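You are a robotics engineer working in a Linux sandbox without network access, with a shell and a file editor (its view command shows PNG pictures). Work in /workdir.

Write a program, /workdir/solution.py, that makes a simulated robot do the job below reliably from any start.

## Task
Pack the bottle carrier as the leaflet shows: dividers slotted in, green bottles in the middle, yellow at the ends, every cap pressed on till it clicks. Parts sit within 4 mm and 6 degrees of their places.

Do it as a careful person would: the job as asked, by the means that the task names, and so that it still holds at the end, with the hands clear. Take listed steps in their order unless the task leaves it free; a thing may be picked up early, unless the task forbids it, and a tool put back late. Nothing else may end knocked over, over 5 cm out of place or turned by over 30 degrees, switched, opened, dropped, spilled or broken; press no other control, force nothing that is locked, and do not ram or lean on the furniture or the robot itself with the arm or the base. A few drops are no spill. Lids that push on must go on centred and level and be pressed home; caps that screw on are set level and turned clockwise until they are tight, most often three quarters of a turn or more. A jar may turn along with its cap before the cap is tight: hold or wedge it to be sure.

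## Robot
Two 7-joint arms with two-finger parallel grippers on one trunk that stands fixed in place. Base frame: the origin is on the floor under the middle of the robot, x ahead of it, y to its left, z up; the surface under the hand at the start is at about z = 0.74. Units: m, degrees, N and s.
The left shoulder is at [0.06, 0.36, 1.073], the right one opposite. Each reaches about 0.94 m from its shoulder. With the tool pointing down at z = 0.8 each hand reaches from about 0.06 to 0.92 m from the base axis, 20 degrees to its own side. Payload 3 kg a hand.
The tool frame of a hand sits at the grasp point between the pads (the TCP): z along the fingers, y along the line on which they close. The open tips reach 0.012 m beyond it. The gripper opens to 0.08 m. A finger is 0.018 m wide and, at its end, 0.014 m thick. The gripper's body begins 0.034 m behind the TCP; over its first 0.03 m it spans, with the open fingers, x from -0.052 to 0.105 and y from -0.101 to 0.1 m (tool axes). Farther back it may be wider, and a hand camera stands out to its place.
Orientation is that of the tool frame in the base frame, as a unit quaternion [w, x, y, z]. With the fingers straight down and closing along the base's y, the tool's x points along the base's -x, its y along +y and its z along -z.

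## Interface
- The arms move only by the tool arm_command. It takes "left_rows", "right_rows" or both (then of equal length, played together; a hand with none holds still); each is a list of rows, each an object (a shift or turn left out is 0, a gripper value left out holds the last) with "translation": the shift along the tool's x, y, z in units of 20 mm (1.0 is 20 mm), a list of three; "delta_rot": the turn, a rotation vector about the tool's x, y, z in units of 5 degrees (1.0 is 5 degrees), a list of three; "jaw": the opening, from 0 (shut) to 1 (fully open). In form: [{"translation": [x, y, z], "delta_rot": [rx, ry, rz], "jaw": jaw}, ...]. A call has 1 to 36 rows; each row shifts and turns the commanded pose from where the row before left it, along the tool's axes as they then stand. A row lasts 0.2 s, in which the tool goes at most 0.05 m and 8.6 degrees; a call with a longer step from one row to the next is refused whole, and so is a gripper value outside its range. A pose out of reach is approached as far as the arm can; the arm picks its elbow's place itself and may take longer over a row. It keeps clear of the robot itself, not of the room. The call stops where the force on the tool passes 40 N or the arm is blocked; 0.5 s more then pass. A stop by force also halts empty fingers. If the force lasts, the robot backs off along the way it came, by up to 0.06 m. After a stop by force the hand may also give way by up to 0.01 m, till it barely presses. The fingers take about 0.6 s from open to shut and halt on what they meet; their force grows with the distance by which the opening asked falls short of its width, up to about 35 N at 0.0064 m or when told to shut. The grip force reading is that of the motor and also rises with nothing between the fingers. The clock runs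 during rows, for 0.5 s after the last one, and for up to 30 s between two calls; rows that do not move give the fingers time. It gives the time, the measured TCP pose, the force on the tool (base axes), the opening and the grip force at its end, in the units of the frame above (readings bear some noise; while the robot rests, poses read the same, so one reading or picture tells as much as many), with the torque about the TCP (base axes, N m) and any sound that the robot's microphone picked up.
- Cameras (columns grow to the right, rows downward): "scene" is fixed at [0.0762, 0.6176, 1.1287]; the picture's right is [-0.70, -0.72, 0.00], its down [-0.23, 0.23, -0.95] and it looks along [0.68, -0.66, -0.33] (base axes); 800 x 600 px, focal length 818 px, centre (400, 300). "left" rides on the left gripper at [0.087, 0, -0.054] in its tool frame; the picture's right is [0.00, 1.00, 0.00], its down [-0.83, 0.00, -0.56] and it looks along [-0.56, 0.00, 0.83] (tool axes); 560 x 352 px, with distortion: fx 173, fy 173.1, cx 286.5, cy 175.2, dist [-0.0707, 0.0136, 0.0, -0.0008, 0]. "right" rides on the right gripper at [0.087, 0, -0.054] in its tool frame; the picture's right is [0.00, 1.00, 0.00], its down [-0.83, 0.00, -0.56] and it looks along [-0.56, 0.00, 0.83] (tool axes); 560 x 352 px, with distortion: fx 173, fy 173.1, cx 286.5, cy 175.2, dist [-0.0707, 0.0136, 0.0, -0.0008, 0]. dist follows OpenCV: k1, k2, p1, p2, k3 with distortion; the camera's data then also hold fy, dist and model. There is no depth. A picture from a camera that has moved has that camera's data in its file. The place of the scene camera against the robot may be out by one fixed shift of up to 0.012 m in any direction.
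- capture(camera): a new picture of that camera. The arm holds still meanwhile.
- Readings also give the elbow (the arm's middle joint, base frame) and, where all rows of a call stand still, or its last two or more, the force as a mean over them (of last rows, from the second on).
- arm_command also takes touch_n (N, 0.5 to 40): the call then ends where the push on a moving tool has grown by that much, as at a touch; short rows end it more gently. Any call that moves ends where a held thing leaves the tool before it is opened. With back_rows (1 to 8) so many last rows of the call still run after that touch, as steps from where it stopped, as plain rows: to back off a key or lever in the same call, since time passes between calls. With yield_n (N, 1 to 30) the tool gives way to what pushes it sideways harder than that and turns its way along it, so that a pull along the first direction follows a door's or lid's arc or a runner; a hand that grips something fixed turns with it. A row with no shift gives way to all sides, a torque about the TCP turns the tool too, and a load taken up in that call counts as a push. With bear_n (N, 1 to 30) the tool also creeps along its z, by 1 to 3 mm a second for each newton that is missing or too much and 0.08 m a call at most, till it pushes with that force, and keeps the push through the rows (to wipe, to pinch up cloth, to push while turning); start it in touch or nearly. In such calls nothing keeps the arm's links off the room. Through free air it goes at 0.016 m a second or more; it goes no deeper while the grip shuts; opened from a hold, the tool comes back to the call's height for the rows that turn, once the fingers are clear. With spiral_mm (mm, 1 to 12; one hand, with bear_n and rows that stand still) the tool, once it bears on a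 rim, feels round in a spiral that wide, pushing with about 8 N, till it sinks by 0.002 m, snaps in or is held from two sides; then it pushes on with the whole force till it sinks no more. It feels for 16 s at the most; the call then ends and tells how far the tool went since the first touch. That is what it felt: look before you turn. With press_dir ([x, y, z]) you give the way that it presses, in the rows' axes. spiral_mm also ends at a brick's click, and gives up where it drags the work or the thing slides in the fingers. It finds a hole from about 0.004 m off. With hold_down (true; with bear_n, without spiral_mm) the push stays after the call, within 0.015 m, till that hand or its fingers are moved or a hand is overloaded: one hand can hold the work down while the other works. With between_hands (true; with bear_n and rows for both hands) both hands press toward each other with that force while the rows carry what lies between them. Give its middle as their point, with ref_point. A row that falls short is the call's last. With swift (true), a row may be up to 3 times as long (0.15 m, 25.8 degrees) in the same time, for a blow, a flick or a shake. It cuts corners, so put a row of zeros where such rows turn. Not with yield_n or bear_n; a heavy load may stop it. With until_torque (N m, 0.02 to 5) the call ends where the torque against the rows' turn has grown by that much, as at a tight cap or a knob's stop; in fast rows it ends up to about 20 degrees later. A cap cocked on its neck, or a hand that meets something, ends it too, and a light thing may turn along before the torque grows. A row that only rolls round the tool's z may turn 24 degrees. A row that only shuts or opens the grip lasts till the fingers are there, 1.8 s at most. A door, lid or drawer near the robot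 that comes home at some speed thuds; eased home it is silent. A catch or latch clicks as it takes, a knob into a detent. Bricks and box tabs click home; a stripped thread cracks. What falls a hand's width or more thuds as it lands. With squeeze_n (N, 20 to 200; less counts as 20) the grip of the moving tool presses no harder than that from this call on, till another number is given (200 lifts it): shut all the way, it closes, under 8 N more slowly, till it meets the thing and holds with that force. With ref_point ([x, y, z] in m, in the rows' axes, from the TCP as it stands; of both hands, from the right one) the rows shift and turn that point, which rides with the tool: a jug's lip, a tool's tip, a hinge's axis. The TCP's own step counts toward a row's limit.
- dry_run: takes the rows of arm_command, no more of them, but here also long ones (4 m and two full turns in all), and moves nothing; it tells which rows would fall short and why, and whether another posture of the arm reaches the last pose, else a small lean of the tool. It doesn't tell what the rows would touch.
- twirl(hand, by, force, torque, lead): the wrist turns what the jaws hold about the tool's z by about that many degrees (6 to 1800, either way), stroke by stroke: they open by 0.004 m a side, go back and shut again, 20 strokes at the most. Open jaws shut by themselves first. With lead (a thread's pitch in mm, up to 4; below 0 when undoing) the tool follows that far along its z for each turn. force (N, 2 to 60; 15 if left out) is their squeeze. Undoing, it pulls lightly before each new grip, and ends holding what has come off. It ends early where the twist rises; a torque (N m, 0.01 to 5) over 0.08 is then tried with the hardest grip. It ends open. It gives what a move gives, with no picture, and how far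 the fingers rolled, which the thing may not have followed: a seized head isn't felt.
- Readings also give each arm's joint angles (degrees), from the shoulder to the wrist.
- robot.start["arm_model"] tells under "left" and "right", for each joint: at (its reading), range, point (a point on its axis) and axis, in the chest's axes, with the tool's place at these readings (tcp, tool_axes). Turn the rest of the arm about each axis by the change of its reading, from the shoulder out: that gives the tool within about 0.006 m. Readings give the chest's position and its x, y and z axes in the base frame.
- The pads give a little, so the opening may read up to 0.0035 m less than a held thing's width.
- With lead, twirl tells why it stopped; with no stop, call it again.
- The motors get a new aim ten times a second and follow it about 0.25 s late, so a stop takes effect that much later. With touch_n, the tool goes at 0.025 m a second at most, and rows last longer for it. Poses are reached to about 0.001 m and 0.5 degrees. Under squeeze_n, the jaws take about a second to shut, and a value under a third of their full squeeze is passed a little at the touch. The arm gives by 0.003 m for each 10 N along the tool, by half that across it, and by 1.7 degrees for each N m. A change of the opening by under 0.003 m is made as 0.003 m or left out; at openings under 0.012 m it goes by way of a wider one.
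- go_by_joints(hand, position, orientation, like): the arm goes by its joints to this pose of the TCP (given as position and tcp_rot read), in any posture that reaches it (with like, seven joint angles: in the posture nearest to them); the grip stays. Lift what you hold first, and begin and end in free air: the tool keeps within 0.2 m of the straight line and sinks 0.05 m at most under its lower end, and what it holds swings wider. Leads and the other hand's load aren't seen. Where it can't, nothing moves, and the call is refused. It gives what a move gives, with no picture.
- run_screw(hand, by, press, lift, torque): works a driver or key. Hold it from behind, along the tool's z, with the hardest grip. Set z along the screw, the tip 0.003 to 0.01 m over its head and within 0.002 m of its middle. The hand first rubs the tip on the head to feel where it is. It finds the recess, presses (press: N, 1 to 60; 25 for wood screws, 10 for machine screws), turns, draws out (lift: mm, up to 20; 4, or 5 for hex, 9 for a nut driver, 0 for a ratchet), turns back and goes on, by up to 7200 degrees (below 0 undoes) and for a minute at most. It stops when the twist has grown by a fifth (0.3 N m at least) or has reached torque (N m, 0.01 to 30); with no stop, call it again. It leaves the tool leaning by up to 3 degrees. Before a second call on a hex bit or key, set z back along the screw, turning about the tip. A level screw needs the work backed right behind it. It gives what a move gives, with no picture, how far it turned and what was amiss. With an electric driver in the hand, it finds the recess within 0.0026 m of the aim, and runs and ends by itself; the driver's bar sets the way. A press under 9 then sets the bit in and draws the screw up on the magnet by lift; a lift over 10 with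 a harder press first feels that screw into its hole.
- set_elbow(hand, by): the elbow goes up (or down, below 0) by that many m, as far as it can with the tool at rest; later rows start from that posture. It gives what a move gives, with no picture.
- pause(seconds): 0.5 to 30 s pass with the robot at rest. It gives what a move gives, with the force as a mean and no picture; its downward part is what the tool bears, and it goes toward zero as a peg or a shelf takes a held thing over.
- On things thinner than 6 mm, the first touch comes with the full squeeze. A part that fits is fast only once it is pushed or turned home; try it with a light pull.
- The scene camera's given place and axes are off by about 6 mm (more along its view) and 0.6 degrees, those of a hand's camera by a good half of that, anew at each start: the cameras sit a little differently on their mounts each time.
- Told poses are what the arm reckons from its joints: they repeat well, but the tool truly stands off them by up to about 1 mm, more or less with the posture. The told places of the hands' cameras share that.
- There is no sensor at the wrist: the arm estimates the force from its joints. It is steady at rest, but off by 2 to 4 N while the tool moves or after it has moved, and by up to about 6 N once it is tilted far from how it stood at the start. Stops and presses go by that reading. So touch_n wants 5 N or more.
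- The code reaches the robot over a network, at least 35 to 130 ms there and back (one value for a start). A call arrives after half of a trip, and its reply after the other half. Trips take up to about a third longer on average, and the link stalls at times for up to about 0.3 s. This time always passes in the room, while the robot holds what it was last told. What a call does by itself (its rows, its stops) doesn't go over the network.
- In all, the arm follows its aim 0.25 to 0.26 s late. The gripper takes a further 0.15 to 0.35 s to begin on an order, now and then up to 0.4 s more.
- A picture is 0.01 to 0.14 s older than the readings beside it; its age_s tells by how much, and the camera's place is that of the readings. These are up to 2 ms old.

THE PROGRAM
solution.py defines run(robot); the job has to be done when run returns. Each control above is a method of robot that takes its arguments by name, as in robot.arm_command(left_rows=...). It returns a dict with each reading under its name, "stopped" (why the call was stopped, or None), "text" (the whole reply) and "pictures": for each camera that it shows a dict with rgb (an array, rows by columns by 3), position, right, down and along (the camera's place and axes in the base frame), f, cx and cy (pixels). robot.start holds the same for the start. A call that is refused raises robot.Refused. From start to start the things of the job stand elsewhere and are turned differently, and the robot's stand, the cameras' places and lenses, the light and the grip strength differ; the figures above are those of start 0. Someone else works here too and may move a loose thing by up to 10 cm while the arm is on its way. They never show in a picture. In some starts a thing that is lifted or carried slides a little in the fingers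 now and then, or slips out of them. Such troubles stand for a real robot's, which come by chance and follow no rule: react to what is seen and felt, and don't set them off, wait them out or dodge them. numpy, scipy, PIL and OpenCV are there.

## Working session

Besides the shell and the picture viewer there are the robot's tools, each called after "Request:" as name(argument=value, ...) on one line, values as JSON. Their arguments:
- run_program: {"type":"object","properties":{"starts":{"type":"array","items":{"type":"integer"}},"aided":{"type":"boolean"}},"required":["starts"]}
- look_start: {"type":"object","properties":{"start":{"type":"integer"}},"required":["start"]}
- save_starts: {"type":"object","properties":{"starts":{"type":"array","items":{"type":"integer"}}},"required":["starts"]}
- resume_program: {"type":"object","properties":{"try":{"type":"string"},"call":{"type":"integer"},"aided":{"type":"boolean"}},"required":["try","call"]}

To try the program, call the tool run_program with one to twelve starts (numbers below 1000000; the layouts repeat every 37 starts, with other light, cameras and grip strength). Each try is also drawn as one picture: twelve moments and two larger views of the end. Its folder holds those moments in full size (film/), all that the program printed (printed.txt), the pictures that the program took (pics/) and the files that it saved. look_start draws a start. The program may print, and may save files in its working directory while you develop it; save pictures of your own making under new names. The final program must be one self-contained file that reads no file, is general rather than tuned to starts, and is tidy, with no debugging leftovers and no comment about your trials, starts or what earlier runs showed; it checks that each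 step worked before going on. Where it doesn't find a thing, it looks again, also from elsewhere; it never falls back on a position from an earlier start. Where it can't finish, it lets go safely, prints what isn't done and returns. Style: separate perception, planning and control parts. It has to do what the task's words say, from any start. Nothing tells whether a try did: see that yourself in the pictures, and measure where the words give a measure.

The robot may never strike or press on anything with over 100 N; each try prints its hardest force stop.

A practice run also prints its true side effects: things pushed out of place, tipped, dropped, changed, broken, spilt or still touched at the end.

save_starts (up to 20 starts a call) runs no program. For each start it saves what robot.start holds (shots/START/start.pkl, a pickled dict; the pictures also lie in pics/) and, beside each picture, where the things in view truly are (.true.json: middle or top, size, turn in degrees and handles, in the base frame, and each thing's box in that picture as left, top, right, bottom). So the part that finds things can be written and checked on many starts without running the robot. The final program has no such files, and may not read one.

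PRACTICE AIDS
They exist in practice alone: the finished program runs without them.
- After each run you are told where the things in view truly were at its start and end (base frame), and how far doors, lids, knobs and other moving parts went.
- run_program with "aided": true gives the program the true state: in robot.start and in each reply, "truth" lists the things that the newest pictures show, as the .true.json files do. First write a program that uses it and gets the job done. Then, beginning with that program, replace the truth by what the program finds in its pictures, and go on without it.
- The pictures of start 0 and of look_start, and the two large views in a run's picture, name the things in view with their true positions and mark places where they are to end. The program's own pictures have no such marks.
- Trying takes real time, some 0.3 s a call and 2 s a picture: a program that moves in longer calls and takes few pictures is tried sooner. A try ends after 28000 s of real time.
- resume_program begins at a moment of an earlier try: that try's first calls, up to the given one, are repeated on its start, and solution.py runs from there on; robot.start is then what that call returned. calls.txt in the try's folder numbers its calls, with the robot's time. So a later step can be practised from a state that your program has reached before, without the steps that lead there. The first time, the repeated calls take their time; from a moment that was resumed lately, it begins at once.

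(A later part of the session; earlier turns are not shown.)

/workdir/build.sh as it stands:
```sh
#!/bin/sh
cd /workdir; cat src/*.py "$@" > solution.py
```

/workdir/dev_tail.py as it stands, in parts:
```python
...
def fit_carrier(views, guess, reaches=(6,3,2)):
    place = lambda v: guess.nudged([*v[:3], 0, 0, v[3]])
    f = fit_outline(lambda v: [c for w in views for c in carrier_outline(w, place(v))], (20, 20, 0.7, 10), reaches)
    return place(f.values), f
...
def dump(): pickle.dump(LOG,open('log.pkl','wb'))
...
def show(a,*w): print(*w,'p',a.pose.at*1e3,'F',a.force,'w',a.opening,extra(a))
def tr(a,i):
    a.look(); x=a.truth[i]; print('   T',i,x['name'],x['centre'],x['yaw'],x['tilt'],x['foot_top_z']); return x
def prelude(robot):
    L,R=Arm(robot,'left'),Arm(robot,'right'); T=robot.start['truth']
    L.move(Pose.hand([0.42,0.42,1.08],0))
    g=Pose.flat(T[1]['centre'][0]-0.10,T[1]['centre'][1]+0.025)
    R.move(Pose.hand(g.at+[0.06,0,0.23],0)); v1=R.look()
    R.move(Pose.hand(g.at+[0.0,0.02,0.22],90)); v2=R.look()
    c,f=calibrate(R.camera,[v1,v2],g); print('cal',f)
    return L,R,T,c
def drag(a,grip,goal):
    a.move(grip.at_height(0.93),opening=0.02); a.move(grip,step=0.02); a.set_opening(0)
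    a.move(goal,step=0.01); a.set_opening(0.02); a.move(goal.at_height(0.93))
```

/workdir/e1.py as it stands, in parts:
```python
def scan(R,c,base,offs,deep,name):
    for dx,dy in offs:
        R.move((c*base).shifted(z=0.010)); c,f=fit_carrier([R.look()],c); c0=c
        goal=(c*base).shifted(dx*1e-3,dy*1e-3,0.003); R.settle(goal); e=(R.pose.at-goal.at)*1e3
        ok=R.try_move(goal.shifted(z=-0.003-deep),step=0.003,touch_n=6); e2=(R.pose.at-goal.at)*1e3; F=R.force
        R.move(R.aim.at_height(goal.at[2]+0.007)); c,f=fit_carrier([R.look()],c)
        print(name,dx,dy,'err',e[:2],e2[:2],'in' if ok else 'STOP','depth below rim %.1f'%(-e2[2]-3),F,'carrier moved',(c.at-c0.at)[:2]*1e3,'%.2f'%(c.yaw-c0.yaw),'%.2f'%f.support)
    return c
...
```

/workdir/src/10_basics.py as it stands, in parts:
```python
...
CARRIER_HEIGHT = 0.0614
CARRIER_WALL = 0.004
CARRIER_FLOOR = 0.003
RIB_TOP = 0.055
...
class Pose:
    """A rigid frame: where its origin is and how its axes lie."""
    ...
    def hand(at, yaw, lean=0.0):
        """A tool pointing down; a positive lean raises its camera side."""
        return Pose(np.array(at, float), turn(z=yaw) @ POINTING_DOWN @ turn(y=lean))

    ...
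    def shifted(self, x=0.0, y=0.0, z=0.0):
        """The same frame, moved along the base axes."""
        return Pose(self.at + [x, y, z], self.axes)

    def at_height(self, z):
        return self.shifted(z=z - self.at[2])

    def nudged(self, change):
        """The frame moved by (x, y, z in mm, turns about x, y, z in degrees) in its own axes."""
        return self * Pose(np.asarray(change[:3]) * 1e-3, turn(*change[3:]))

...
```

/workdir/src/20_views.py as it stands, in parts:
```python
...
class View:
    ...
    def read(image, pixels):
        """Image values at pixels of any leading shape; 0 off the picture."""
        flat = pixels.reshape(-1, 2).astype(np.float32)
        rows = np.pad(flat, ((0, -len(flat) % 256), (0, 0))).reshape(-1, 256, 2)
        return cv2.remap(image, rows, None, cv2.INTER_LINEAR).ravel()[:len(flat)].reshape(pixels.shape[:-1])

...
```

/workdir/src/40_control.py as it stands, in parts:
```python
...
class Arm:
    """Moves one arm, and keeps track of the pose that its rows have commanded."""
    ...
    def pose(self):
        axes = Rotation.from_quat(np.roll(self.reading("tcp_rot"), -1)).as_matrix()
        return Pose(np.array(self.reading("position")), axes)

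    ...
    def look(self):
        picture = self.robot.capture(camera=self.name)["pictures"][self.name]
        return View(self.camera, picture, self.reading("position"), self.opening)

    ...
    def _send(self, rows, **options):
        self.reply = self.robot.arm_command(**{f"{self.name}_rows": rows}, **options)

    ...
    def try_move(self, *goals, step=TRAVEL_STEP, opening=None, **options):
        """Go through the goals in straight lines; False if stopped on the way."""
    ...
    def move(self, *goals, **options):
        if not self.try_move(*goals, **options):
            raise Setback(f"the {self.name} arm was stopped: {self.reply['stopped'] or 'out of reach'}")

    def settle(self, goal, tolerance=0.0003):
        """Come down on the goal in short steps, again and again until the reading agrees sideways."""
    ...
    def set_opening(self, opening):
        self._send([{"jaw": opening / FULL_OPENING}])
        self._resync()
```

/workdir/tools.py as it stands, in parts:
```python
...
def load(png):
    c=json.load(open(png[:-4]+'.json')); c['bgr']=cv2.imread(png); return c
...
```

View /workdir/tmp/a.png

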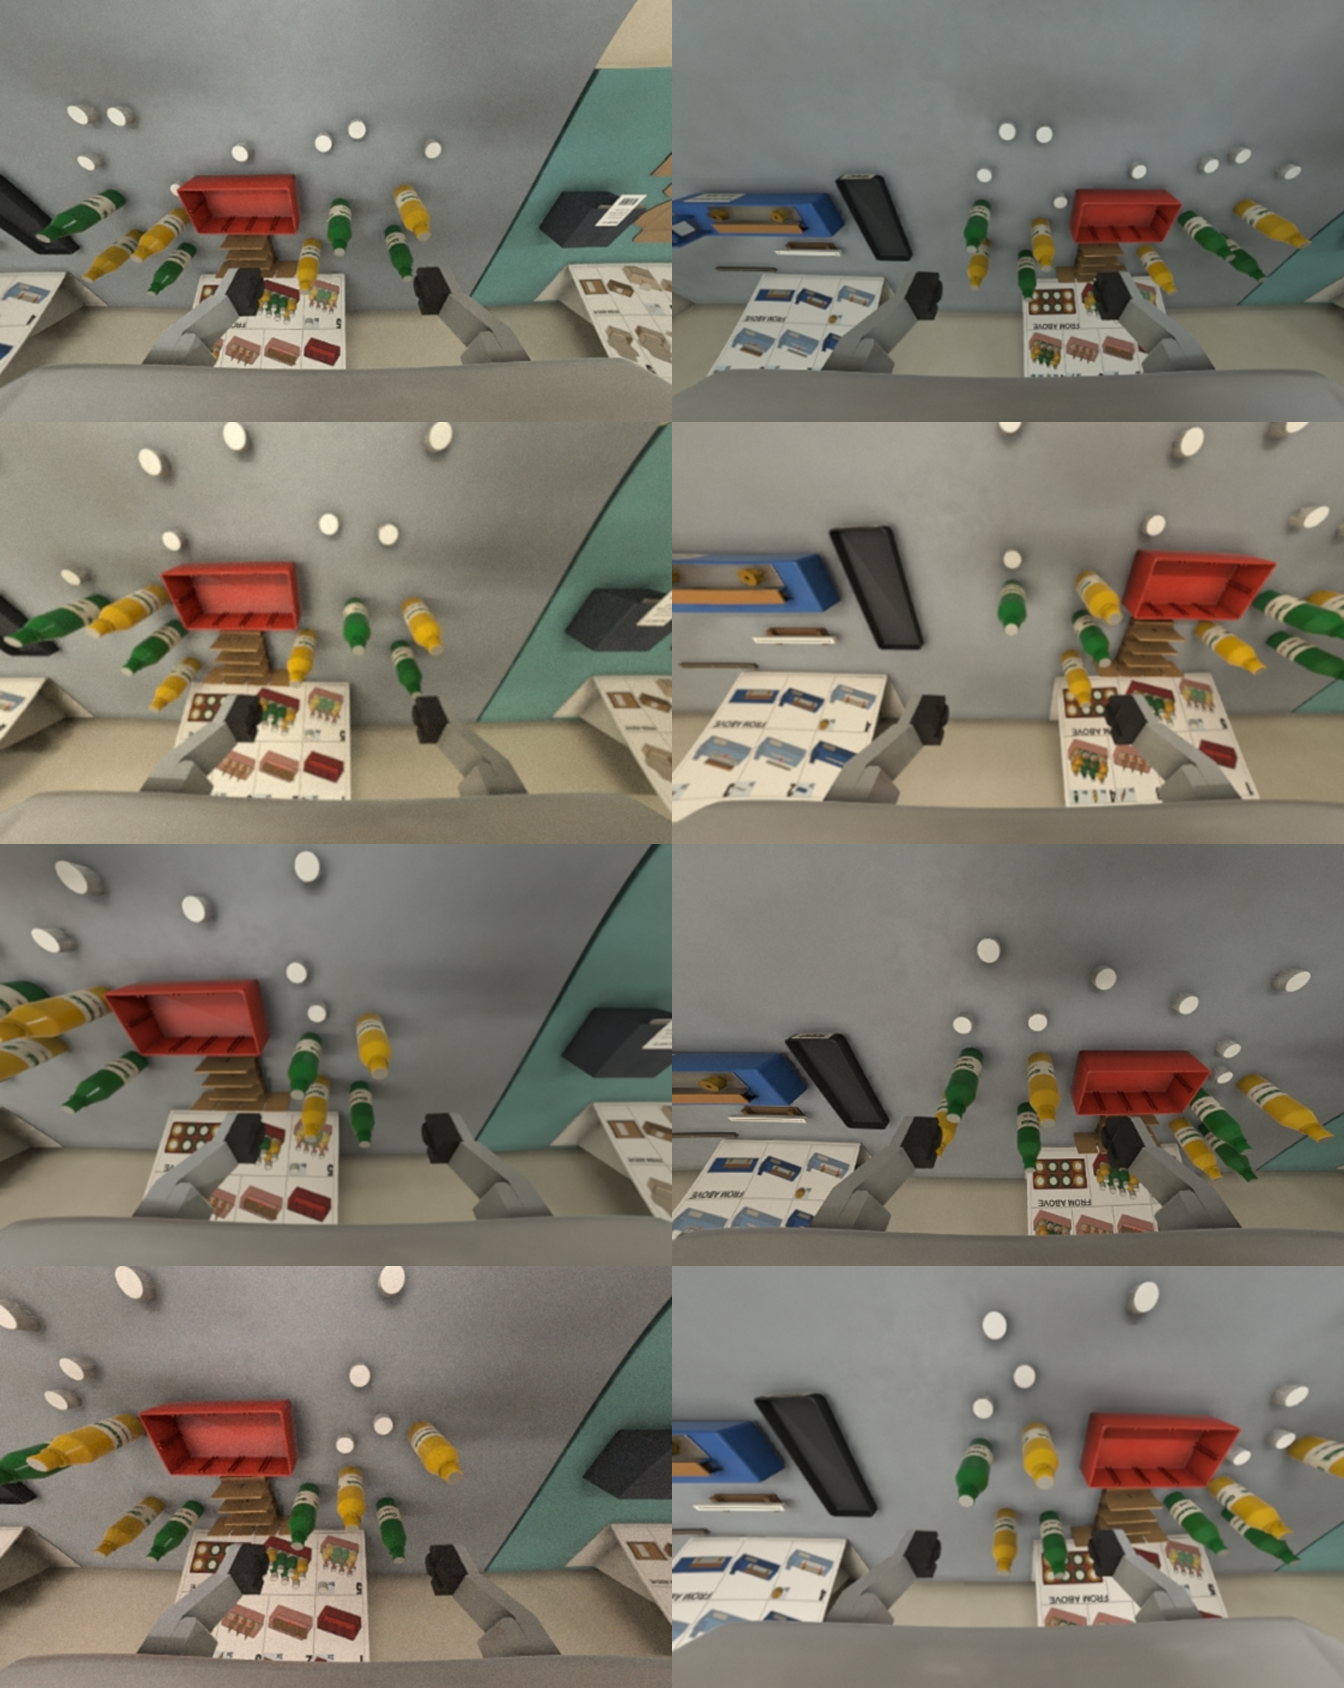

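```bash
cd /workdir; python3 -c "
import json
for c in ('scene','left','right'):
    t=json.load(open(f'shots/1/pics/000_{c}.true.json'))
    t=t if isinstance(t,list) else t.get('things',t)
    for x in t: print(c,x)
    break
"; head -c 3000 runs/009_start1/printed.txt
```

```text
scene {'name': 'long divider', 'centre': [0.846, -0.032, 0.773], 'size': [0.204, 0.003, 0.056], 'yaw': -91.0, 'tilt': 0, 'foot_top_z': [0.745, 0.801], 'box': [292, 258, 359, 306]}
scene {'name': 'short divider', 'centre': [0.744, -0.029, 0.773], 'size': [0.1, 0.003, 0.056], 'yaw': -91.0, 'tilt': 0, 'foot_top_z': [0.745, 0.801], 'box': [334, 280, 387, 318]}
scene {'name': 'short divider', 'centre': [0.778, -0.03, 0.773], 'size': [0.1, 0.003, 0.056], 'yaw': -91.0, 'tilt': 0, 'foot_top_z': [0.745, 0.801], 'box': [315, 275, 369, 325]}
scene {'name': 'short divider', 'centre': [0.812, -0.031, 0.773], 'size': [0.1, 0.003, 0.056], 'yaw': -91.0, 'tilt': 0, 'foot_top_z': [0.745, 0.801], 'box': [298, 270, 351, 326]}
scene {'name': 'refill bottle', 'centre': [0.68, 0.212, 0.809], 'size': [0.046, 0.046, 0.139], 'yaw': 120.0, 'tilt': 0, 'foot_top_z': [0.74, 0.879], 'box': [229, 287, 279, 420]}
scene {'name': 'refill bottle', 'centre': [0.753, 0.11, 0.809], 'size': [0.046, 0.046, 0.139], 'yaw': -54.0, 'tilt': 0, 'foot_top_z': [0.74, 0.879], 'box': [257, 253, 300, 370]}
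scene {'name': 'refill bottle', 'centre': [0.679, 0.328, 0.809], 'size': [0.046, 0.046, 0.139], 'yaw': 11.0, 'tilt': 0, 'foot_top_z': [0.74, 0.879], 'box': [131, 319, 191, 466]}
scene {'name': 'refill bottle', 'centre': [0.781, 0.319, 0.809], 'size': [0.046, 0.046, 0.139], 'yaw': 74.0, 'tilt': 0, 'foot_top_z': [0.74, 0.879], 'box': [81, 293, 137, 429]}
scene {'name': 'refill bottle', 'centre': [0.651, -0.185, 0.809], 'size': [0.046, 0.046, 0.139], 'yaw': 105.0, 'tilt': 0, 'foot_top_z': [0.74, 0.879], 'box': [468, 218, 502, 319]}
scene {'name': 'refill bottle', 'centre': [0.731, -0.179, 0.809], 'size': [0.046, 0.046, 0.139], 'yaw': 149.0, 'tilt': 0, 'foot_top_z': [0.74, 0.879], 'box': [420, 211, 453, 288]}
scene {'name': 'refill bottle', 'centre': [0.67, -0.324, 0.809], 'size': [0.046, 0.046, 0.139], 'yaw': -171.0, 'tilt': 0, 'foot_top_z': [0.74, 0.879], 'box': [508, 199, 541, 292]}
scene {'name': 'refill bottle', 'centre': [0.837, -0.188, 0.809], 'size': [0.046, 0.046, 0.139], 'yaw': -104.0, 'tilt': 0, 'foot_top_z': [0.74, 0.879], 'box': [370, 200, 400, 292]}
scene {'name': 'bottle cap', 'centre': [0.418, 0.046, 0.751], 'size': [0.029, 0.029, 0.022], 'yaw': -67.0, 'tilt': 0, 'foot_top_z': [0.74, 0.762], 'box': [534, 402, 564, 434]}
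scene {'name': 'bottle cap', 'centre': [0.527, 0.166, 0.751], 'size': [0.029, 0.029, 0.022], 'yaw': -153.0, 'tilt': 0, 'foot_top_z': [0.74, 0.762], 'box': [378, 414, 408, 447]}
scene {'name': 'bottle cap', 'centre': [0.541, 0.26, 0.751], 'size': [0.029, 0.029, 0.022], 'yaw': 128.0, 'tilt': 0, 'foot_top_z': [0.74, 0.762], 'box': [300, 446, 333, 483]}
scene {'name': 'bottle cap', 'centre': [0.416, 0.316, 0.751], 'size': [0.029, 0.029, 0.022], 'yaw': 46.0, 'tilt': 0, 'foot_top_z': [0.74, 0.762], 'box': [360, 525, 398, 571]}
cal Fit(values=array([-5.51,  0.01,  0.84,  0.22, -0.11, -0.  , -1.88,  3.72, -0.14, -0.39]), support=np.float64(0.9953703703703703), count=215)
[642.12  -0.28 739.86] -0.39266923230661427
   T 0 long divider [0.761, -0.03, 0.773] -91.0 0 [0.745, 0.801]
grip p [761.2 -30.  795.4] F [ 2.5 -0.1 -0.2] w 0.0031 []
   T 0 long divider [0.761, -0.03, 0.773] -91.0 0 [0.745, 0.801]
   T 0 long divider [0.761, -0.03, 0.858] -91.0 0 [0.83, 0.886]
   T 0 long divider [0.542, -0.001, 0.848] -91.0 0 [0.82, 0.876]
long 0 0 err [0.34 0.74] [0.34 0.24] in depth below rim 20.4 [1.  0.3 0. ] carrier moved [0.23 0.31] -0.15 0.97
long 0 1 err [-0.2 -0.3] [-0.5 -0.2] in depth below rim 20.4 [ 1.8  0.9 -0.7] carrier moved [-0.37 -0.26] -0.28 0.97
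long 0 -1 err [-0.02  0.05] [ 0.48 -0.15] in depth below rim 20.8 [0.2 0.6 1.8] carrier moved [-0.   -1.02] -0.47 0.97
long 0 2 err [ 0.28 -0.08] [-0.12  0.02] in depth below rim 20.4 [ 0.3 -0.4  0.7] carrier moved [0.2  0.83] -0.53 0.97
long 0 -2 err [ 0.25 -0.08] [0.55 0.12] in depth below rim 20.6 [ 0.6 -0.2  0.3] carrier moved [ 0.28 -1.65] -0.41 0.97
long 0 3 err [-0.02 -0.22] [-0.02 -0.22] in depth below rim 20.4 [-0.2  0.8  1. ] carrier moved [-0.3   1.55] -0.38 0.97
long 0 -3 err [0.12 0.27] [0.52 1.17] STOP depth below rim 0.3 [1.4 0.  1. ] carrier moved [ 0.17 -0.33] 0.07 0.97
long 0.5 0 err [-0.45  0.41] [-0.35  0.41] in depth below rim 20.0 [0.7 0.2 0.1] carrier moved [ 0.28 -0.06] -0.29 0.97
long -0.5 0 err [0.23 0.2 ] [-0.07 -0.2 ] in depth below rim 20.0 [ 1.2 -0.7  0.2] carrier moved [-0.65 -1.13] -0.18 0.97
long 1 0 err [ 0.01 -0.29] [0.21 0.01] in depth below rim 20.2 [1.2 1.5 1. ] carrier moved [ 0.6  -0.59] -0.38 0.97
long -1 0 err [ 0.33 -0.46] [ 0.23 -0.86] in depth below rim 20.4 [0.6 0.4 1.4] carrier moved [-0.83 -1.7 ] -0.36 0.97
long 1.5 0 err [ 0.04 -0.7 ] [ 0.54 -0.4 ] in depth below rim 20.1 [ 0.2 -0.1  0.9] carrier moved [ 1.8  -1.77] -0.44 0.97
long -1.5 0 err [0.1  0.48] [0.5  0.28] in depth below rim 20.0 [0.2 1.3 1. ] carrier moved [-0.87 -1.26] -0.23 0.97
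long 2.5 0 err [-0.16  0.02] [0.74 0.72] STOP depth below rim 2.3 [0.6 0.3 2.4] carrier moved [-0.08  0.15] -0.05 0.97
long 0 0 err [0.03 0.15] [0.23 0.35] in depth below rim 20.5 [0.3 1.3 0.5] carrier moved [ 0.26 -0.99] -0.35 0.97
down p [543.5  -8.8 794.4] F [ 0.1 -0.6  1.6] w 0.0031 ["stopped in row 16 (right hand): the force on the tool changed by as much as was asked; the commanded pose now lies on the row's line, as far along as the tool got"]
   T 0 long divider [0.543, -0.009, 0.772] -95.0 0 [0.744, 0.8]
   T 0 long divider [0.543, -0.01, 0.772] -95.0 0 [0.744, 0.8]
[542.99  -9.37 740.01] -5.547441917299667
   T 3 short divider [0.727, -0.03, 0.773] -91.0 0 [0.745, 0.801]
grip p [726.4 -50.1 795.1] F [ 0.7 -0.3  0.3] w 0.0031 []
   T 3 short divider [0.726, -0.03, 0.773] -91.0 0 [0.745, 0.801]
   T 3 short divider [0.726, -0.03, 0.857] -91.0 0 [0.829, 0.885]
   T 3 short divider [0.543, -0.008, 0.849] 175.0 0 [0.821, 0.877]
short 0
```

View /workdir/runs/009_start1/film.png

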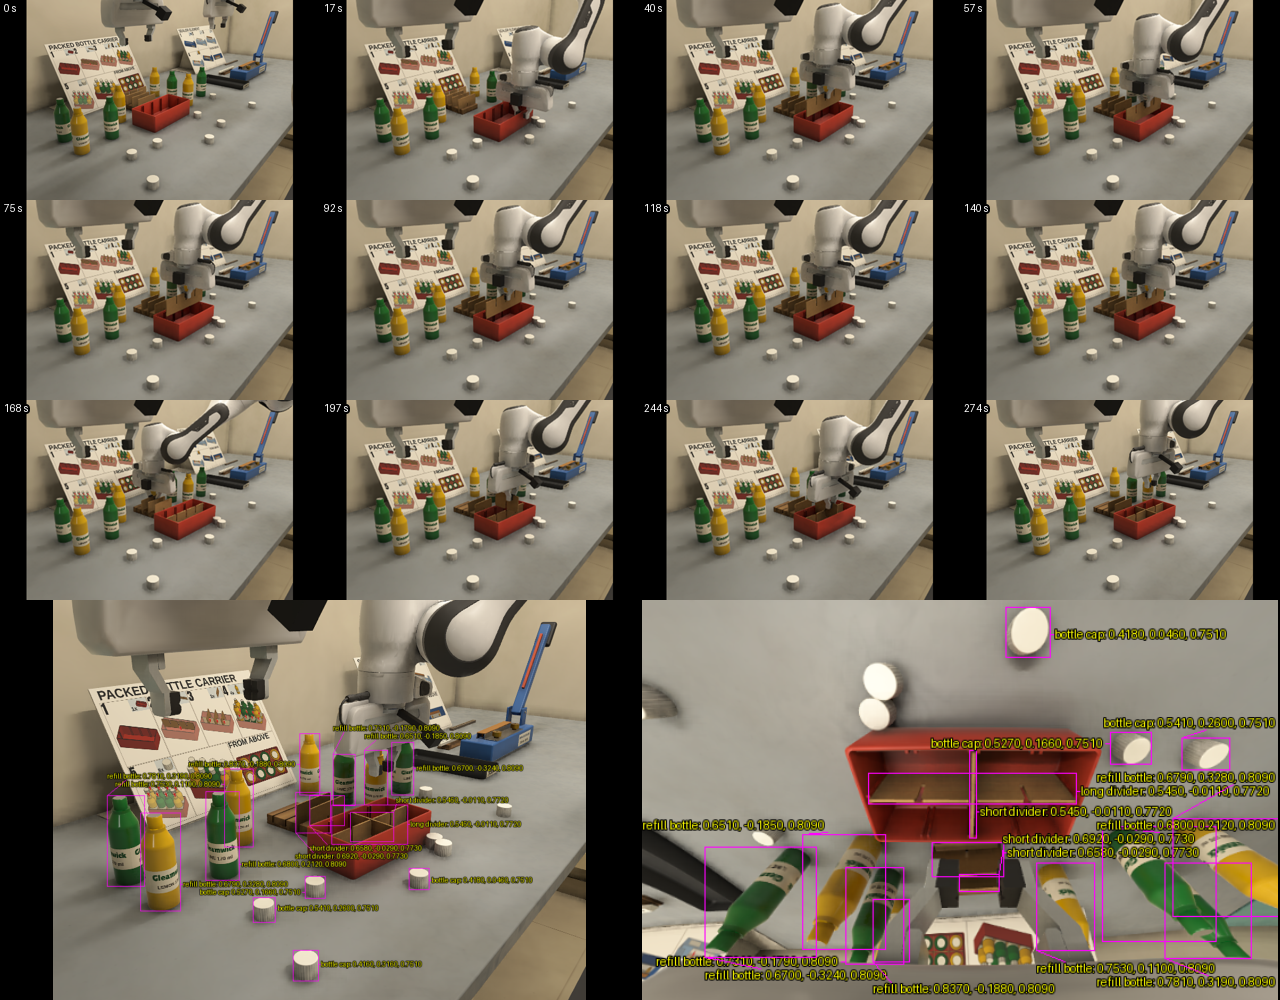

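```bash
cd /workdir; sed -i 's/^CARRIER_FLOOR = 0.003/CARRIER_FLOOR = 0.004/' src/10_basics.py
cat > e2.py <<'EOF'
def put_div(R,c,i,base,off):
    x=tr(R,i); g=Pose.hand([*x['centre'][:2],0.795],x['yaw']+180).nudged([off,0,0,0,0,0])
    R.move(g.at_height(0.93),opening=0.02);R.move(g.at_height(0.86)); R.look(); R.settle(g); R.set_opening(0)
    R.move(R.aim.at_height(0.90),step=0.015); R.look()
    R.move((c*base).shifted(z=0.045));R.move((c*base).shifted(z=0.01)); c,f=fit_carrier([R.look()],c)
    goal=c*base; R.settle(goal); R.try_move(goal.shifted(z=-0.062),step=0.004,touch_n=7); show(R,'down'); tr(R,i)
    R.set_opening(0.02); R.move(R.aim.at_height(0.93)); c,f=fit_carrier([R.look()],c); print(c.at*1e3,c.yaw)
    return c
def put_bottle(A,c,i,cell,offs=()):
    x=tr(A,i); g=Pose.hand([*x['centre'][:2],0.868],0)
    A.move(A.aim.at_height(1.0),g.at_height(1.0),opening=0.05); A.look(); A.move(g.at_height(0.92)); A.look(); A.settle(g); A.look(); A.set_opening(0); show(A,'grip'); tr(A,i)
    A.move(A.aim.at_height(1.03),step=0.02); tr(A,i)
    base=Pose.hand([*cell,CARRIER_HEIGHT+0.128],0)
    A.move((c*base).at_height(1.03)); tr(A,i); A.move((c*base).shifted(z=0.012)); c,f=fit_carrier([A.look()],c); print(f); tr(A,i)
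    for dx,dy in offs:
        goal=(c*base).shifted(dx*1e-3,dy*1e-3,0.002); A.settle(goal); e=(A.pose.at-goal.at)*1e3; c0=c
        ok=A.try_move(goal.shifted(z=-0.025),step=0.003,touch_n=6); e2=(A.pose.at-goal.at)*1e3; F=A.force
        A.move(A.aim.at_height(goal.at[2]+0.007)); c,f=fit_carrier([A.look()],c)
        print('bottle',dx,dy,'err',e[:2],e2[:2],'in' if ok else 'STOP','depth below rim %.1f'%(-e2[2]-2),F,'carrier moved',(c.at-c0.at)[:2]*1e3,'%.2f'%(c.yaw-c0.yaw),'%.2f'%f.support); tr(A,i)
    goal=c*base; A.settle(goal); A.try_move(goal.shifted(z=-0.062),step=0.004,touch_n=7); show(A,'down'); tr(A,i)
    A.set_opening(0.04); A.move(A.aim.at_height(0.95)); tr(A,i)
    return c
def put_cap(A,i,b,off,z=0.7555,**opt):
    x=tr(A,i); g=Pose.hand([*x['centre'][:2],z],0)
    A.move(A.aim.at_height(0.95),g.at_height(0.95),opening=0.05); A.look(); A.move(g.at_height(0.81)); A.look(); A.settle(g); A.look(); A.set_opening(0); show(A,'grip'); tr(A,i)
    A.move(A.aim.at_height(0.95),step=0.02); tr(A,i)
    x=tr(A,b); goal=Pose.hand([x['centre'][0]+off[0]*1e-3,x['centre'][1]+off[1]*1e-3,0.883+z-0.74+0.003],0)
    A.move(goal.at_height(0.95)); A.look(); A.move(goal.at_height(0.925)); A.look(); A.settle(goal); tr(A,i)
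    A.try_move(goal.shifted(z=-0.03),step=0.002,touch_n=6); show(A,'touch'); tr(A,i); tr(A,b)
    for n in (12,20,30):
        A.try_move(A.aim.shifted(z=-0.015),step=0.002,touch_n=n); show(A,'press',n); print({k:v for k,v in A.reply.items() if 'sound' in k or 'heard' in k}); tr(A,i)
    A.move(A.aim.shifted(z=0.004)); show(A,'eased')
    A.set_opening(0.04); A.move(A.aim.at_height(0.95)); tr(A,i); tr(A,b)
def run(robot):
    L,R,T,c=prelude(robot); print(c.at*1e3,c.yaw)
    g=c*Pose.hand([-0.0526,-0.026,0.055],90); drag(R,g,g.shifted(x=-0.09))
    g=Pose.hand([*T[1]['centre'][:2],0.79],T[1]['yaw']+180); drag(R,g,g.shifted(x=-0.08))
    c=c.shifted(x=-0.09)
    c=put_div(R,c,0,Pose.hand([0,0,CARRIER_HEIGHT+0.05],90),0)
    for i,y in ((3,0),(2,0.052),(1,-0.052)):
        c=put_div(R,c,i,Pose.hand([-0.02,y,CARRIER_HEIGHT+0.05],0),20)
    c=put_bottle(R,c,9,(0.026,-0.026),[(0,0),(1.5,0),(0,-1.5),(-2.5,0),(0,2.5),(3.5,0),(0,-3.5),(-5,0)])
    c=put_bottle(R,c,10,(-0.026,-0.026))
    c=put_bottle(R,c,8,(-0.026,-0.078))
    c=put_bottle(R,c,5,(0.026,0.078))
    dump()
    put_cap(R,12,9,(0,0)); dump()
    put_cap(R,13,10,(2,0)); dump()
    put_cap(R,14,8,(0,3)); dump()
EOF
./build.sh dev_tail.py e2.py
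```

```text
(no output)
```

Request:
run_program(starts=[1], aided=true)

```text
start 1: the program crashed; ended at 271 s after 236 calls; force stops 0; side effects: none; picture: runs/010_start1/film.png
truly, at the start (base frame, m): long divider middle [0.846, -0.032, 0.773], turned -91.0 degrees; short divider middle [0.744, -0.029, 0.773], turned -91.0 degrees; short divider middle [0.778, -0.03, 0.773], turned -91.0 degrees; short divider middle [0.812, -0.031, 0.773], turned -91.0 degrees; refill bottle middle [0.68, 0.212, 0.809], turned 120.0 degrees; refill bottle middle [0.753, 0.11, 0.809], turned -54.0 degrees; refill bottle middle [0.679, 0.328, 0.809], turned 11.0 degrees; refill bottle middle [0.781, 0.319, 0.809], turned 74.0 degrees; refill bottle middle [0.651, -0.185, 0.809], turned 105.0 degrees; refill bottle middle [0.731, -0.179, 0.809], turned 149.0 degrees; refill bottle middle [0.67, -0.324, 0.809], turned -171.0 degrees; refill bottle middle [0.837, -0.188, 0.809], turned -104.0 degrees; bottle cap middle [0.418, 0.046, 0.751], turned -67.0 degrees; bottle cap middle [0.527, 0.166, 0.751], turned -153.0 degrees; bottle cap middle [0.541, 0.26, 0.751], turned 128.0 degrees; bottle cap middle [0.416, 0.316, 0.751], turned 46.0 degrees
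truly, at the end (base frame, m): long divider middle [0.552, -0.004, 0.772], turned -91.0 degrees; short divider middle [0.551, -0.057, 0.772], turned 179.0 degrees; short divider middle [0.553, 0.048, 0.772], turned 179.0 degrees; short divider middle [0.552, -0.004, 0.772], turned 179.0 degrees; refill bottle middle [0.68, 0.212, 0.809], turned 120.0 degrees; refill bottle middle [0.753, 0.11, 0.809], turned -54.0 degrees; refill bottle middle [0.679, 0.328, 0.809], turned 11.0 degrees; refill bottle middle [0.781, 0.319, 0.809], turned 74.0 degrees; refill bottle middle [0.525, -0.082, 0.813], turned 103.0 degrees; refill bottle middle [0.579, -0.031, 0.813], turned 148.0 degrees; refill bottle middle [0.525, -0.03, 0.813], turned -172.0 degrees; refill bottle middle [0.837, -0.188, 0.809], turned -104.0 degrees; bottle cap middle [0.418, 0.046, 0.751], turned -67.0 degrees; bottle cap middle [0.527, 0.166, 0.751], turned -153.0 degrees; bottle cap middle [0.541, 0.26, 0.751], turned 128.0 degrees; bottle cap middle [0.416, 0.316, 0.751], turned 46.0 degrees
ip p [ 670.3 -323.8  868.4] F [-0.3  0.   3.3] w 0.0255 []
   T 10 refill bottle [0.67, -0.324, 0.81] -171.0 0 [0.74, 0.879]
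   T 10 refill bottle [0.67, -0.325, 0.971] -171.0 0 [0.901, 1.04]
   T 10 refill bottle [0.526, -0.029, 0.971] -172.0 0 [0.901, 1.04]
Fit(values=array([ 0.12, -0.47, -0.04, -0.02]), support=np.float64(0.7884615384615384), count=41)
   T 10 refill bottle [0.526, -0.029, 0.882] -172.0 0 [0.813, 0.952]
down p [526.  -29.8 872.6] F [1.8 1.1 0.2] w 0.0255 ["stopped in row 16 (right hand): the force on the tool changed by as much as was asked; the commanded pose now lies on the row's line, as far along as the tool got"]
   T 10 refill bottle [0.525, -0.03, 0.814] -172.0 0 [0.744, 0.883]
   T 10 refill bottle [0.525, -0.03, 0.813] -172.0 0 [0.744, 0.883]
   T 8 refill bottle [0.651, -0.185, 0.809] 105.0 0 [0.74, 0.879]
grip p [ 651.4 -185.5  868.5] F [0.9 0.  0.7] w 0.0253 []
   T 8 refill bottle [0.651, -0.185, 0.81] 105.0 0 [0.74, 0.879]
   T 8 refill bottle [0.651, -0.185, 0.971] 105.0 0 [0.902, 1.041]
   T 8 refill bottle [0.524, -0.082, 0.971] 103.0 0 [0.901, 1.04]
Fit(values=array([ 0.28,  0.44,  0.07, -0.  ]), support=np.float64(0.5769230769230769), count=30)
   T 8 refill bottle [0.525, -0.082, 0.882] 103.0 0 [0.813, 0.952]
down p [525.2 -81.8 872.6] F [ 0.2 -0.2 -2.4] w 0.0253 ["stopped in row 16 (right hand): the force on the tool changed by as much as was asked; the commanded pose now lies on the row's line, as far along as the tool got"]
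   T 8 refill bottle [0.525, -0.082, 0.814] 103.0 0 [0.744, 0.883]
   T 8 refill bottle [0.525, -0.082, 0.813] 103.0 0 [0.744, 0.883]
   T 5 refill bottle [0.753, 0.11, 0.809] -54.0 0 [0.74, 0.879]
Traceback (most recent call last):
  File "solution.py", line 509, in run
    c=put_bottle(R,c,5,(0.026,0.078))
  File "solution.py", line 475, in put_bottle
    A.move(A.aim.at_height(1.0),g.at_height(1.0),opening=0.05); A.look(); A.move(g.at_height(0.92)); A.look(); A.settle(g); A.look(); A.set_opening(0); show(A,'grip'); tr(A,i)
    ~~~~~~^^^^^^^^^^^^^^^^^^^^^^^^^^^^^^^^^^^^^^^^^^^^^^^^^^^^
  File "solution.py", line 407, in move
    raise Setback(f"the {self.name} arm was stopped: {self.reply['stopped'] or 'out of reach'}")
<run_path>.Setback: the right arm was stopped: out of reach
```

```bash
cd /workdir; grep -n -E "^bottle|^down|^grip" runs/010_start1/printed.txt | cut -c1-200; tail -8 runs/010_start1/calls.txt
```

```text
4:down p [552.   -1.5 793.8] F [ 0.  -1.2  0. ] w 0.0031 ["stopped in row 16 (right hand): the force on the tool changed by as much as was asked; the commanded pose now lies on the row's line, as far 
8:down p [532.4  -1.2 794.2] F [0.5 0.5 0.3] w 0.0031 ["stopped in row 16 (right hand): the force on the tool changed by as much as was asked; the commanded pose now lies on the row's line, as far alo
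12:down p [533.6  49.9 793.1] F [0.  0.5 0.3] w 0.0031 ["stopped in row 16 (right hand): the force on the tool changed by as much as was asked; the commanded pose now lies on the row's line, as far al
16:down p [531.4 -53.8 793.6] F [ 0.  -0.4  1.8] w 0.0031 ["stopped in row 16 (right hand): the force on the tool changed by as much as was asked; the commanded pose now lies on the row's line, as far
20:grip p [ 730.8 -178.7  868.2] F [2.  0.1 0.2] w 0.0262 []
26:bottle 0 0 err [0.2  0.13] [0.6  0.03] in depth below rim 23.5 [ 0.  -0.3 -1.7] carrier moved [-0.27  0.26] 0.07 0.88
28:bottle 1.5 0 err [-0.27  0.04] [-0.17 -0.56] in depth below rim 23.8 [ 0.4  0.5 -0.7] carrier moved [ 0.35 -0.33] 0.01 0.88
30:bottle 0 -1.5 err [0.27 0.16] [ 0.37 -0.04] in depth below rim 23.3 [ 1.   1.3 -2. ] carrier moved [ 0.11 -0.06] 0.02 0.87
32:bottle -2.5 0 err [-0.15  0.11] [0.45 0.01] in depth below rim 23.6 [ 1.2 -0.3 -1.6] carrier moved [-0.14 -0.03] -0.05 0.88
34:bottle 0 2.5 err [0.01 0.26] [ 0.01 -0.24] in depth below rim 23.9 [ 1.2  0.4 -1.1] carrier moved [-0.18  0.12] -0.03 0.88
36:bottle 3.5 0 err [ 0.2  -0.04] [ 0.6  -0.24] in depth below rim 22.3 [ 0.9  1.4 -1.5] carrier moved [ 1.85 -0.07] 0.60 0.87
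38:bottle 0 -3.5 err [-0.02  0.26] [-0.32 -0.34] in depth below rim 23.6 [ 1.6  1.7 -1.1] carrier moved [-0.15 -1.65] -0.19 0.87
40:bottle -5 0 err [-0.09 -0.1 ] [ 0.61 -0.2 ] in depth below rim 23.1 [ 1.4  1.6 -0.6] carrier moved [-1.76 -0.08] -0.46 0.87
42:down p [578.1 -31.1 872.3] F [ 0.7  0.4 -0.3] w 0.026 ["stopped in row 16 (right hand): the force on the tool changed by as much as was asked; the commanded pose now lies on the row's line, as far 
46:grip p [ 670.3 -323.8  868.4] F [-0.3  0.   3.3] w 0.0255 []
52:down p [526.  -29.8 872.6] F [1.8 1.1 0.2] w 0.0255 ["stopped in row 16 (right hand): the force on the tool changed by as much as was asked; the commanded pose now lies on the row's line, as far al
56:grip p [ 651.4 -185.5  868.5] F [0.9 0.  0.7] w 0.0253 []
62:down p [525.2 -81.8 872.6] F [ 0.2 -0.2 -2.4] w 0.0253 ["stopped in row 16 (right hand): the force on the tool changed by as much as was asked; the commanded pose now lies on the row's line, as far
229 261.4 s arm_command
230 265.3 s arm_command
231 265.4 s capture
232 266.5 s arm_command
233 267.6 s arm_command
234 267.7 s capture
235 267.7 s capture
236 270.6 s arm_command
```

```bash
cd /workdir; python3 - <<'EOF'
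s=open('e2.py').read()
s=s[:s.index('def run(robot)')]+'''
def arms(robot):
    P={h:robot.capture(camera=h)['pictures'][h] for h in ('left','right')}
    robot.start['pictures']=P
    return Arm(robot,'left'),Arm(robot,'right')
def run(robot):
    L,R=arms(robot)
    put_cap(R,12,9,(0,0)); dump()
    put_cap(R,13,10,(2,0)); dump()
    put_cap(R,14,8,(0,3)); dump()
'''
open('e3.py','w').write(s)
EOF
./build.sh dev_tail.py e3.py
```

```text
(no output)
```

Request:
resume_program(try="010_start1", call=233, aided=true)

```text
start 1: the program crashed; ended at 302 s after 38 calls; force stops 0; side effects: none; picture: runs/011_start1/film.png
truly, at the start (base frame, m): long divider middle [0.846, -0.032, 0.773], turned -91.0 degrees; short divider middle [0.744, -0.029, 0.773], turned -91.0 degrees; short divider middle [0.778, -0.03, 0.773], turned -91.0 degrees; short divider middle [0.812, -0.031, 0.773], turned -91.0 degrees; refill bottle middle [0.68, 0.212, 0.809], turned 120.0 degrees; refill bottle middle [0.753, 0.11, 0.809], turned -54.0 degrees; refill bottle middle [0.679, 0.328, 0.809], turned 11.0 degrees; refill bottle middle [0.781, 0.319, 0.809], turned 74.0 degrees; refill bottle middle [0.651, -0.185, 0.809], turned 105.0 degrees; refill bottle middle [0.731, -0.179, 0.809], turned 149.0 degrees; refill bottle middle [0.67, -0.324, 0.809], turned -171.0 degrees; refill bottle middle [0.837, -0.188, 0.809], turned -104.0 degrees; bottle cap middle [0.418, 0.046, 0.751], turned -67.0 degrees; bottle cap middle [0.527, 0.166, 0.751], turned -153.0 degrees; bottle cap middle [0.541, 0.26, 0.751], turned 128.0 degrees; bottle cap middle [0.416, 0.316, 0.751], turned 46.0 degrees
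truly, at the end (base frame, m): long divider middle [0.552, -0.004, 0.772], turned -91.0 degrees; short divider middle [0.552, -0.056, 0.772], turned 179.0 degrees; short divider middle [0.554, 0.048, 0.772], turned 179.0 degrees; short divider middle [0.553, -0.004, 0.772], turned 179.0 degrees; refill bottle middle [0.68, 0.212, 0.809], turned 120.0 degrees; refill bottle middle [0.753, 0.11, 0.809], turned -54.0 degrees; refill bottle middle [0.679, 0.328, 0.809], turned 11.0 degrees; refill bottle middle [0.781, 0.319, 0.809], turned 74.0 degrees; refill bottle middle [0.525, -0.081, 0.813], turned 103.0 degrees; refill bottle middle [0.579, -0.031, 0.813], turned 148.0 degrees; refill bottle middle [0.525, -0.03, 0.813], turned -172.0 degrees; refill bottle middle [0.837, -0.188, 0.809], turned -104.0 degrees; bottle cap middle [0.579, -0.031, 0.877], turned -67.0 degrees; bottle cap middle [0.527, 0.166, 0.751], turned -153.0 degrees; bottle cap middle [0.541, 0.26, 0.751], turned 128.0 degrees; bottle cap middle [0.416, 0.316, 0.751], turned 46.0 degrees
   T 12 bottle cap [0.418, 0.046, 0.751] -67.0 0 [0.74, 0.762]
grip p [418.2  46.2 755.5] F [1.2 0.8 0.7] w 0.0289 []
   T 12 bottle cap [0.418, 0.046, 0.751] -67.0 0 [0.74, 0.762]
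   T 12 bottle cap [0.418, 0.047, 0.945] -67.0 0 [0.934, 0.956]
   T 9 refill bottle [0.579, -0.031, 0.813] 148.0 0 [0.744, 0.883]
   T 12 bottle cap [0.579, -0.031, 0.897] -67.0 0 [0.886, 0.908]
touch p [579.4 -31.  883. ] F [ 0.6 -0.7  1. ] w 0.0289 ["stopped in row 11 (right hand): the force on the tool changed by as much as was asked; the commanded pose now lies on the row's line, as far along as the tool got"]
   T 12 bottle cap [0.579, -0.031, 0.878] -67.0 0 [0.867, 0.889]
   T 9 refill bottle [0.579, -0.031, 0.813] 148.0 0 [0.744, 0.883]
press 12 p [579.4 -30.7 881.7] F [ 1.4  0.7 -0.8] w 0.0289 ['heard: snap', "stopped in row 5 (right hand): the force on the tool changed by as much as was asked; the commanded pose now lies on the row's line, as far along as the tool got"]
{'heard': 'snap'}
   T 12 bottle cap [0.579, -0.031, 0.877] -67.0 0 [0.866, 0.888]
press 20 p [579.5 -30.9 881.7] F [0.9 0.6 0.1] w 0.0289 ["stopped in row 8 (right hand): the force on the tool changed by as much as was asked; the commanded pose now lies on the row's line, as far along as the tool got"]
{}
   T 12 bottle cap [0.579, -0.031, 0.877] -67.0 0 [0.866, 0.888]
press 30 p [580.9 -30.1 881.6] F [-4.8 -2.4 28.1] w 0.0289 []
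{}
   T 12 bottle cap [0.581, -0.03, 0.877] -67.0 1 [0.866, 0.888]
eased p [580.9 -30.1 881.6] F [-3.5 -1.5 22.4] w 0.0289 []
Traceback (most recent call last):
  File "solution.py", line 505, in run
    put_cap(R,12,9,(0,0)); dump()
    ~~~~~~~^^^^^^^^^^^^^^
  File "solution.py", line 497, in put_cap
    A.set_opening(0.04); A.move(A.aim.at_height(0.95)); tr(A,i); tr(A,b)
                         ~~~~~~^^^^^^^^^^^^^^^^^^^^^^^
  File "solution.py", line 407, in move
    raise Setback(f"the {self.name} arm was stopped: {self.reply['stopped'] or 'out of reach'}")
<run_path>.Setback: the right arm was stopped: out of reach
```

```bash
cd /workdir; python3 - <<'EOF'
s=open('e3.py').read()
s=s[:s.index('def run(robot)')]+'''
def cap_scan(A,i,b,offs,final,z=0.7555,**opt):
    x=tr(A,i); g=Pose.hand([*x['centre'][:2],z],0)
    A.move(A.aim.at_height(0.95),g.at_height(0.95),opening=0.05); A.look(); A.move(g.at_height(0.81)); A.look(); A.settle(g); A.look(); A.set_opening(0); show(A,'grip'); tr(A,i)
    A.move(A.aim.at_height(0.95),step=0.02); tr(A,i)
    for off in offs+[final]:
        x=tr(A,b); goal=Pose.hand([x['centre'][0]+off[0]*1e-3,x['centre'][1]+off[1]*1e-3,0.883+z-0.74+0.003],0)
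        A.move(goal.at_height(A.aim.at[2])); A.move(goal.at_height(0.915)); A.look(); A.settle(goal); tr(A,i)
        if off is final: break
        ok=A.try_move(goal.shifted(z=-0.016),step=0.002,touch_n=6); print('OFF',off,ok,(A.pose.at-goal.at)*1e3,A.force,A.reply.get('heard')); tr(A,i); tr(A,b)
        A.move(A.aim.at_height(0.915),step=0.005)
    if opt:
        A._send([{}]*3,**opt); show(A,'bear'); A.aim=A.pose
    else:
        A.try_move(goal.shifted(z=-0.05),step=0.002,touch_n=30); show(A,'press'); A.aim=A.pose
    tr(A,i); tr(A,b)
    A.set_opening(0.04); A.try_move(A.aim.at_height(0.95)); show(A,'up'); tr(A,i); tr(A,b)
def run(robot):
    L,R=arms(robot)
    cap_scan(R,12,9,[(1,0),(0,-1.5),(-2,0),(0,2.5),(3,0),(0,-4),(-5,0)],[0,0]); dump()
    cap_scan(R,13,10,[],[2.5,0],bear_n=25,spiral_mm=5); dump()
    cap_scan(R,14,8,[],[0,0],bear_n=28); dump()
'''
open('e3.py','w').write(s)
EOF
./build.sh dev_tail.py e3.py
```

```text
(no output)
```

Request:
resume_program(try="010_start1", call=233, aided=true)

```text
start 1: the program crashed; ended at 352 s after 115 calls; force stops 1, the hardest at 43 N; side effects: bc crate is still touched; picture: runs/012_start1/film.png
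truly, at the start (base frame, m): long divider middle [0.846, -0.032, 0.773], turned -91.0 degrees; short divider middle [0.744, -0.029, 0.773], turned -91.0 degrees; short divider middle [0.778, -0.03, 0.773], turned -91.0 degrees; short divider middle [0.812, -0.031, 0.773], turned -91.0 degrees; refill bottle middle [0.68, 0.212, 0.809], turned 120.0 degrees; refill bottle middle [0.753, 0.11, 0.809], turned -54.0 degrees; refill bottle middle [0.679, 0.328, 0.809], turned 11.0 degrees; refill bottle middle [0.781, 0.319, 0.809], turned 74.0 degrees; refill bottle middle [0.651, -0.185, 0.809], turned 105.0 degrees; refill bottle middle [0.731, -0.179, 0.809], turned 149.0 degrees; refill bottle middle [0.67, -0.324, 0.809], turned -171.0 degrees; refill bottle middle [0.837, -0.188, 0.809], turned -104.0 degrees; bottle cap middle [0.418, 0.046, 0.751], turned -67.0 degrees; bottle cap middle [0.527, 0.166, 0.751], turned -153.0 degrees; bottle cap middle [0.541, 0.26, 0.751], turned 128.0 degrees; bottle cap middle [0.416, 0.316, 0.751], turned 46.0 degrees
truly, at the end (base frame, m): long divider middle [0.552, -0.003, 0.772], turned -91.0 degrees; short divider middle [0.551, -0.056, 0.772], turned 179.0 degrees; short divider middle [0.554, 0.049, 0.772], turned 178.0 degrees; short divider middle [0.553, -0.003, 0.772], turned 179.0 degrees; refill bottle middle [0.68, 0.212, 0.809], turned 120.0 degrees; refill bottle middle [0.753, 0.11, 0.809], turned -54.0 degrees; refill bottle middle [0.679, 0.328, 0.809], turned 11.0 degrees; refill bottle middle [0.781, 0.319, 0.809], turned 74.0 degrees; refill bottle middle [0.525, -0.081, 0.813], turned 102.0 degrees; refill bottle middle [0.579, -0.03, 0.813], turned 148.0 degrees; refill bottle middle [0.525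, -0.029, 0.813], turned -172.0 degrees; refill bottle middle [0.837, -0.188, 0.809], turned -104.0 degrees; bottle cap middle [0.579, -0.03, 0.877], turned -66.0 degrees; bottle cap middle [0.527, 0.166, 0.751], turned -153.0 degrees; bottle cap middle [0.541, 0.26, 0.751], turned 128.0 degrees; bottle cap middle [0.416, 0.316, 0.751], turned 46.0 degrees
le cap [0.579, -0.035, 0.894] -66.0 0 [0.883, 0.905]
   T 9 refill bottle [0.579, -0.031, 0.813] 148.0 0 [0.744, 0.883]
   T 9 refill bottle [0.579, -0.031, 0.813] 148.0 0 [0.744, 0.883]
   T 12 bottle cap [0.574, -0.031, 0.898] -66.0 0 [0.886, 0.909]
OFF (-5, 0) False [ 0.7  0.3 -3.3] [0.3 0.4 0.5] None
   T 12 bottle cap [0.575, -0.031, 0.894] -66.0 0 [0.883, 0.905]
   T 9 refill bottle [0.579, -0.031, 0.813] 148.0 0 [0.744, 0.883]
   T 9 refill bottle [0.579, -0.031, 0.813] 148.0 0 [0.744, 0.883]
   T 12 bottle cap [0.579, -0.031, 0.898] -66.0 0 [0.886, 0.909]
press p [579.6 -31.  881.2] F [ 0.5 -0.4  1.1] w 0.0287 ['heard: snap', "stopped in row 20 (right hand): the force on the tool changed by as much as was asked; the commanded pose now lies on the row's line, as far along as the tool got"]
   T 12 bottle cap [0.58, -0.031, 0.877] -66.0 0 [0.866, 0.888]
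   T 9 refill bottle [0.579, -0.031, 0.814] 148.0 0 [0.744, 0.883]
up p [578.8 -31.2 950.1] F [ 0.4  0.  -0.5] w 0.0398 []
   T 12 bottle cap [0.579, -0.031, 0.877] -66.0 0 [0.866, 0.888]
   T 9 refill bottle [0.579, -0.031, 0.813] 148.0 0 [0.744, 0.883]
   T 13 bottle cap [0.527, 0.166, 0.751] -153.0 0 [0.74, 0.762]
Traceback (most recent call last):
  File "solution.py", line 523, in run
    cap_scan(R,13,10,[],[2.5,0],bear_n=25,spiral_mm=5); dump()
    ~~~~~~~~^^^^^^^^^^^^^^^^^^^^^^^^^^^^^^^^^^^^^^^^^^
  File "solution.py", line 506, in cap_scan
    A.move(A.aim.at_height(0.95),g.at_height(0.95),opening=0.05); A.look(); A.move(g.at_height(0.81)); A.look(); A.settle(g); A.look(); A.set_opening(0); show(A,'grip'); tr(A,i)
                                                                                                                 ~~~~~~~~^^^
  File "solution.py", line 413, in settle
    self.move(goal.shifted(*(bias + 0.005 * UP)), goal.shifted(*bias), step=0.005)
    ~~~~~~~~~^^^^^^^^^^^^^^^^^^^^^^^^^^^^^^^^^^^^^^^^^^^^^^^^^^^^^^^^^^^^^^^^^^^^^
  File "solution.py", line 407, in move
    raise Setback(f"the {self.name} arm was stopped: {self.reply['stopped'] or 'out of reach'}")
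<run_path>.Setback: the right arm was stopped: stopped in row 2 (right hand): the force on the tool passed its limit at 43 N (the readings are from after the stop); the commanded pose is now the measured one
```

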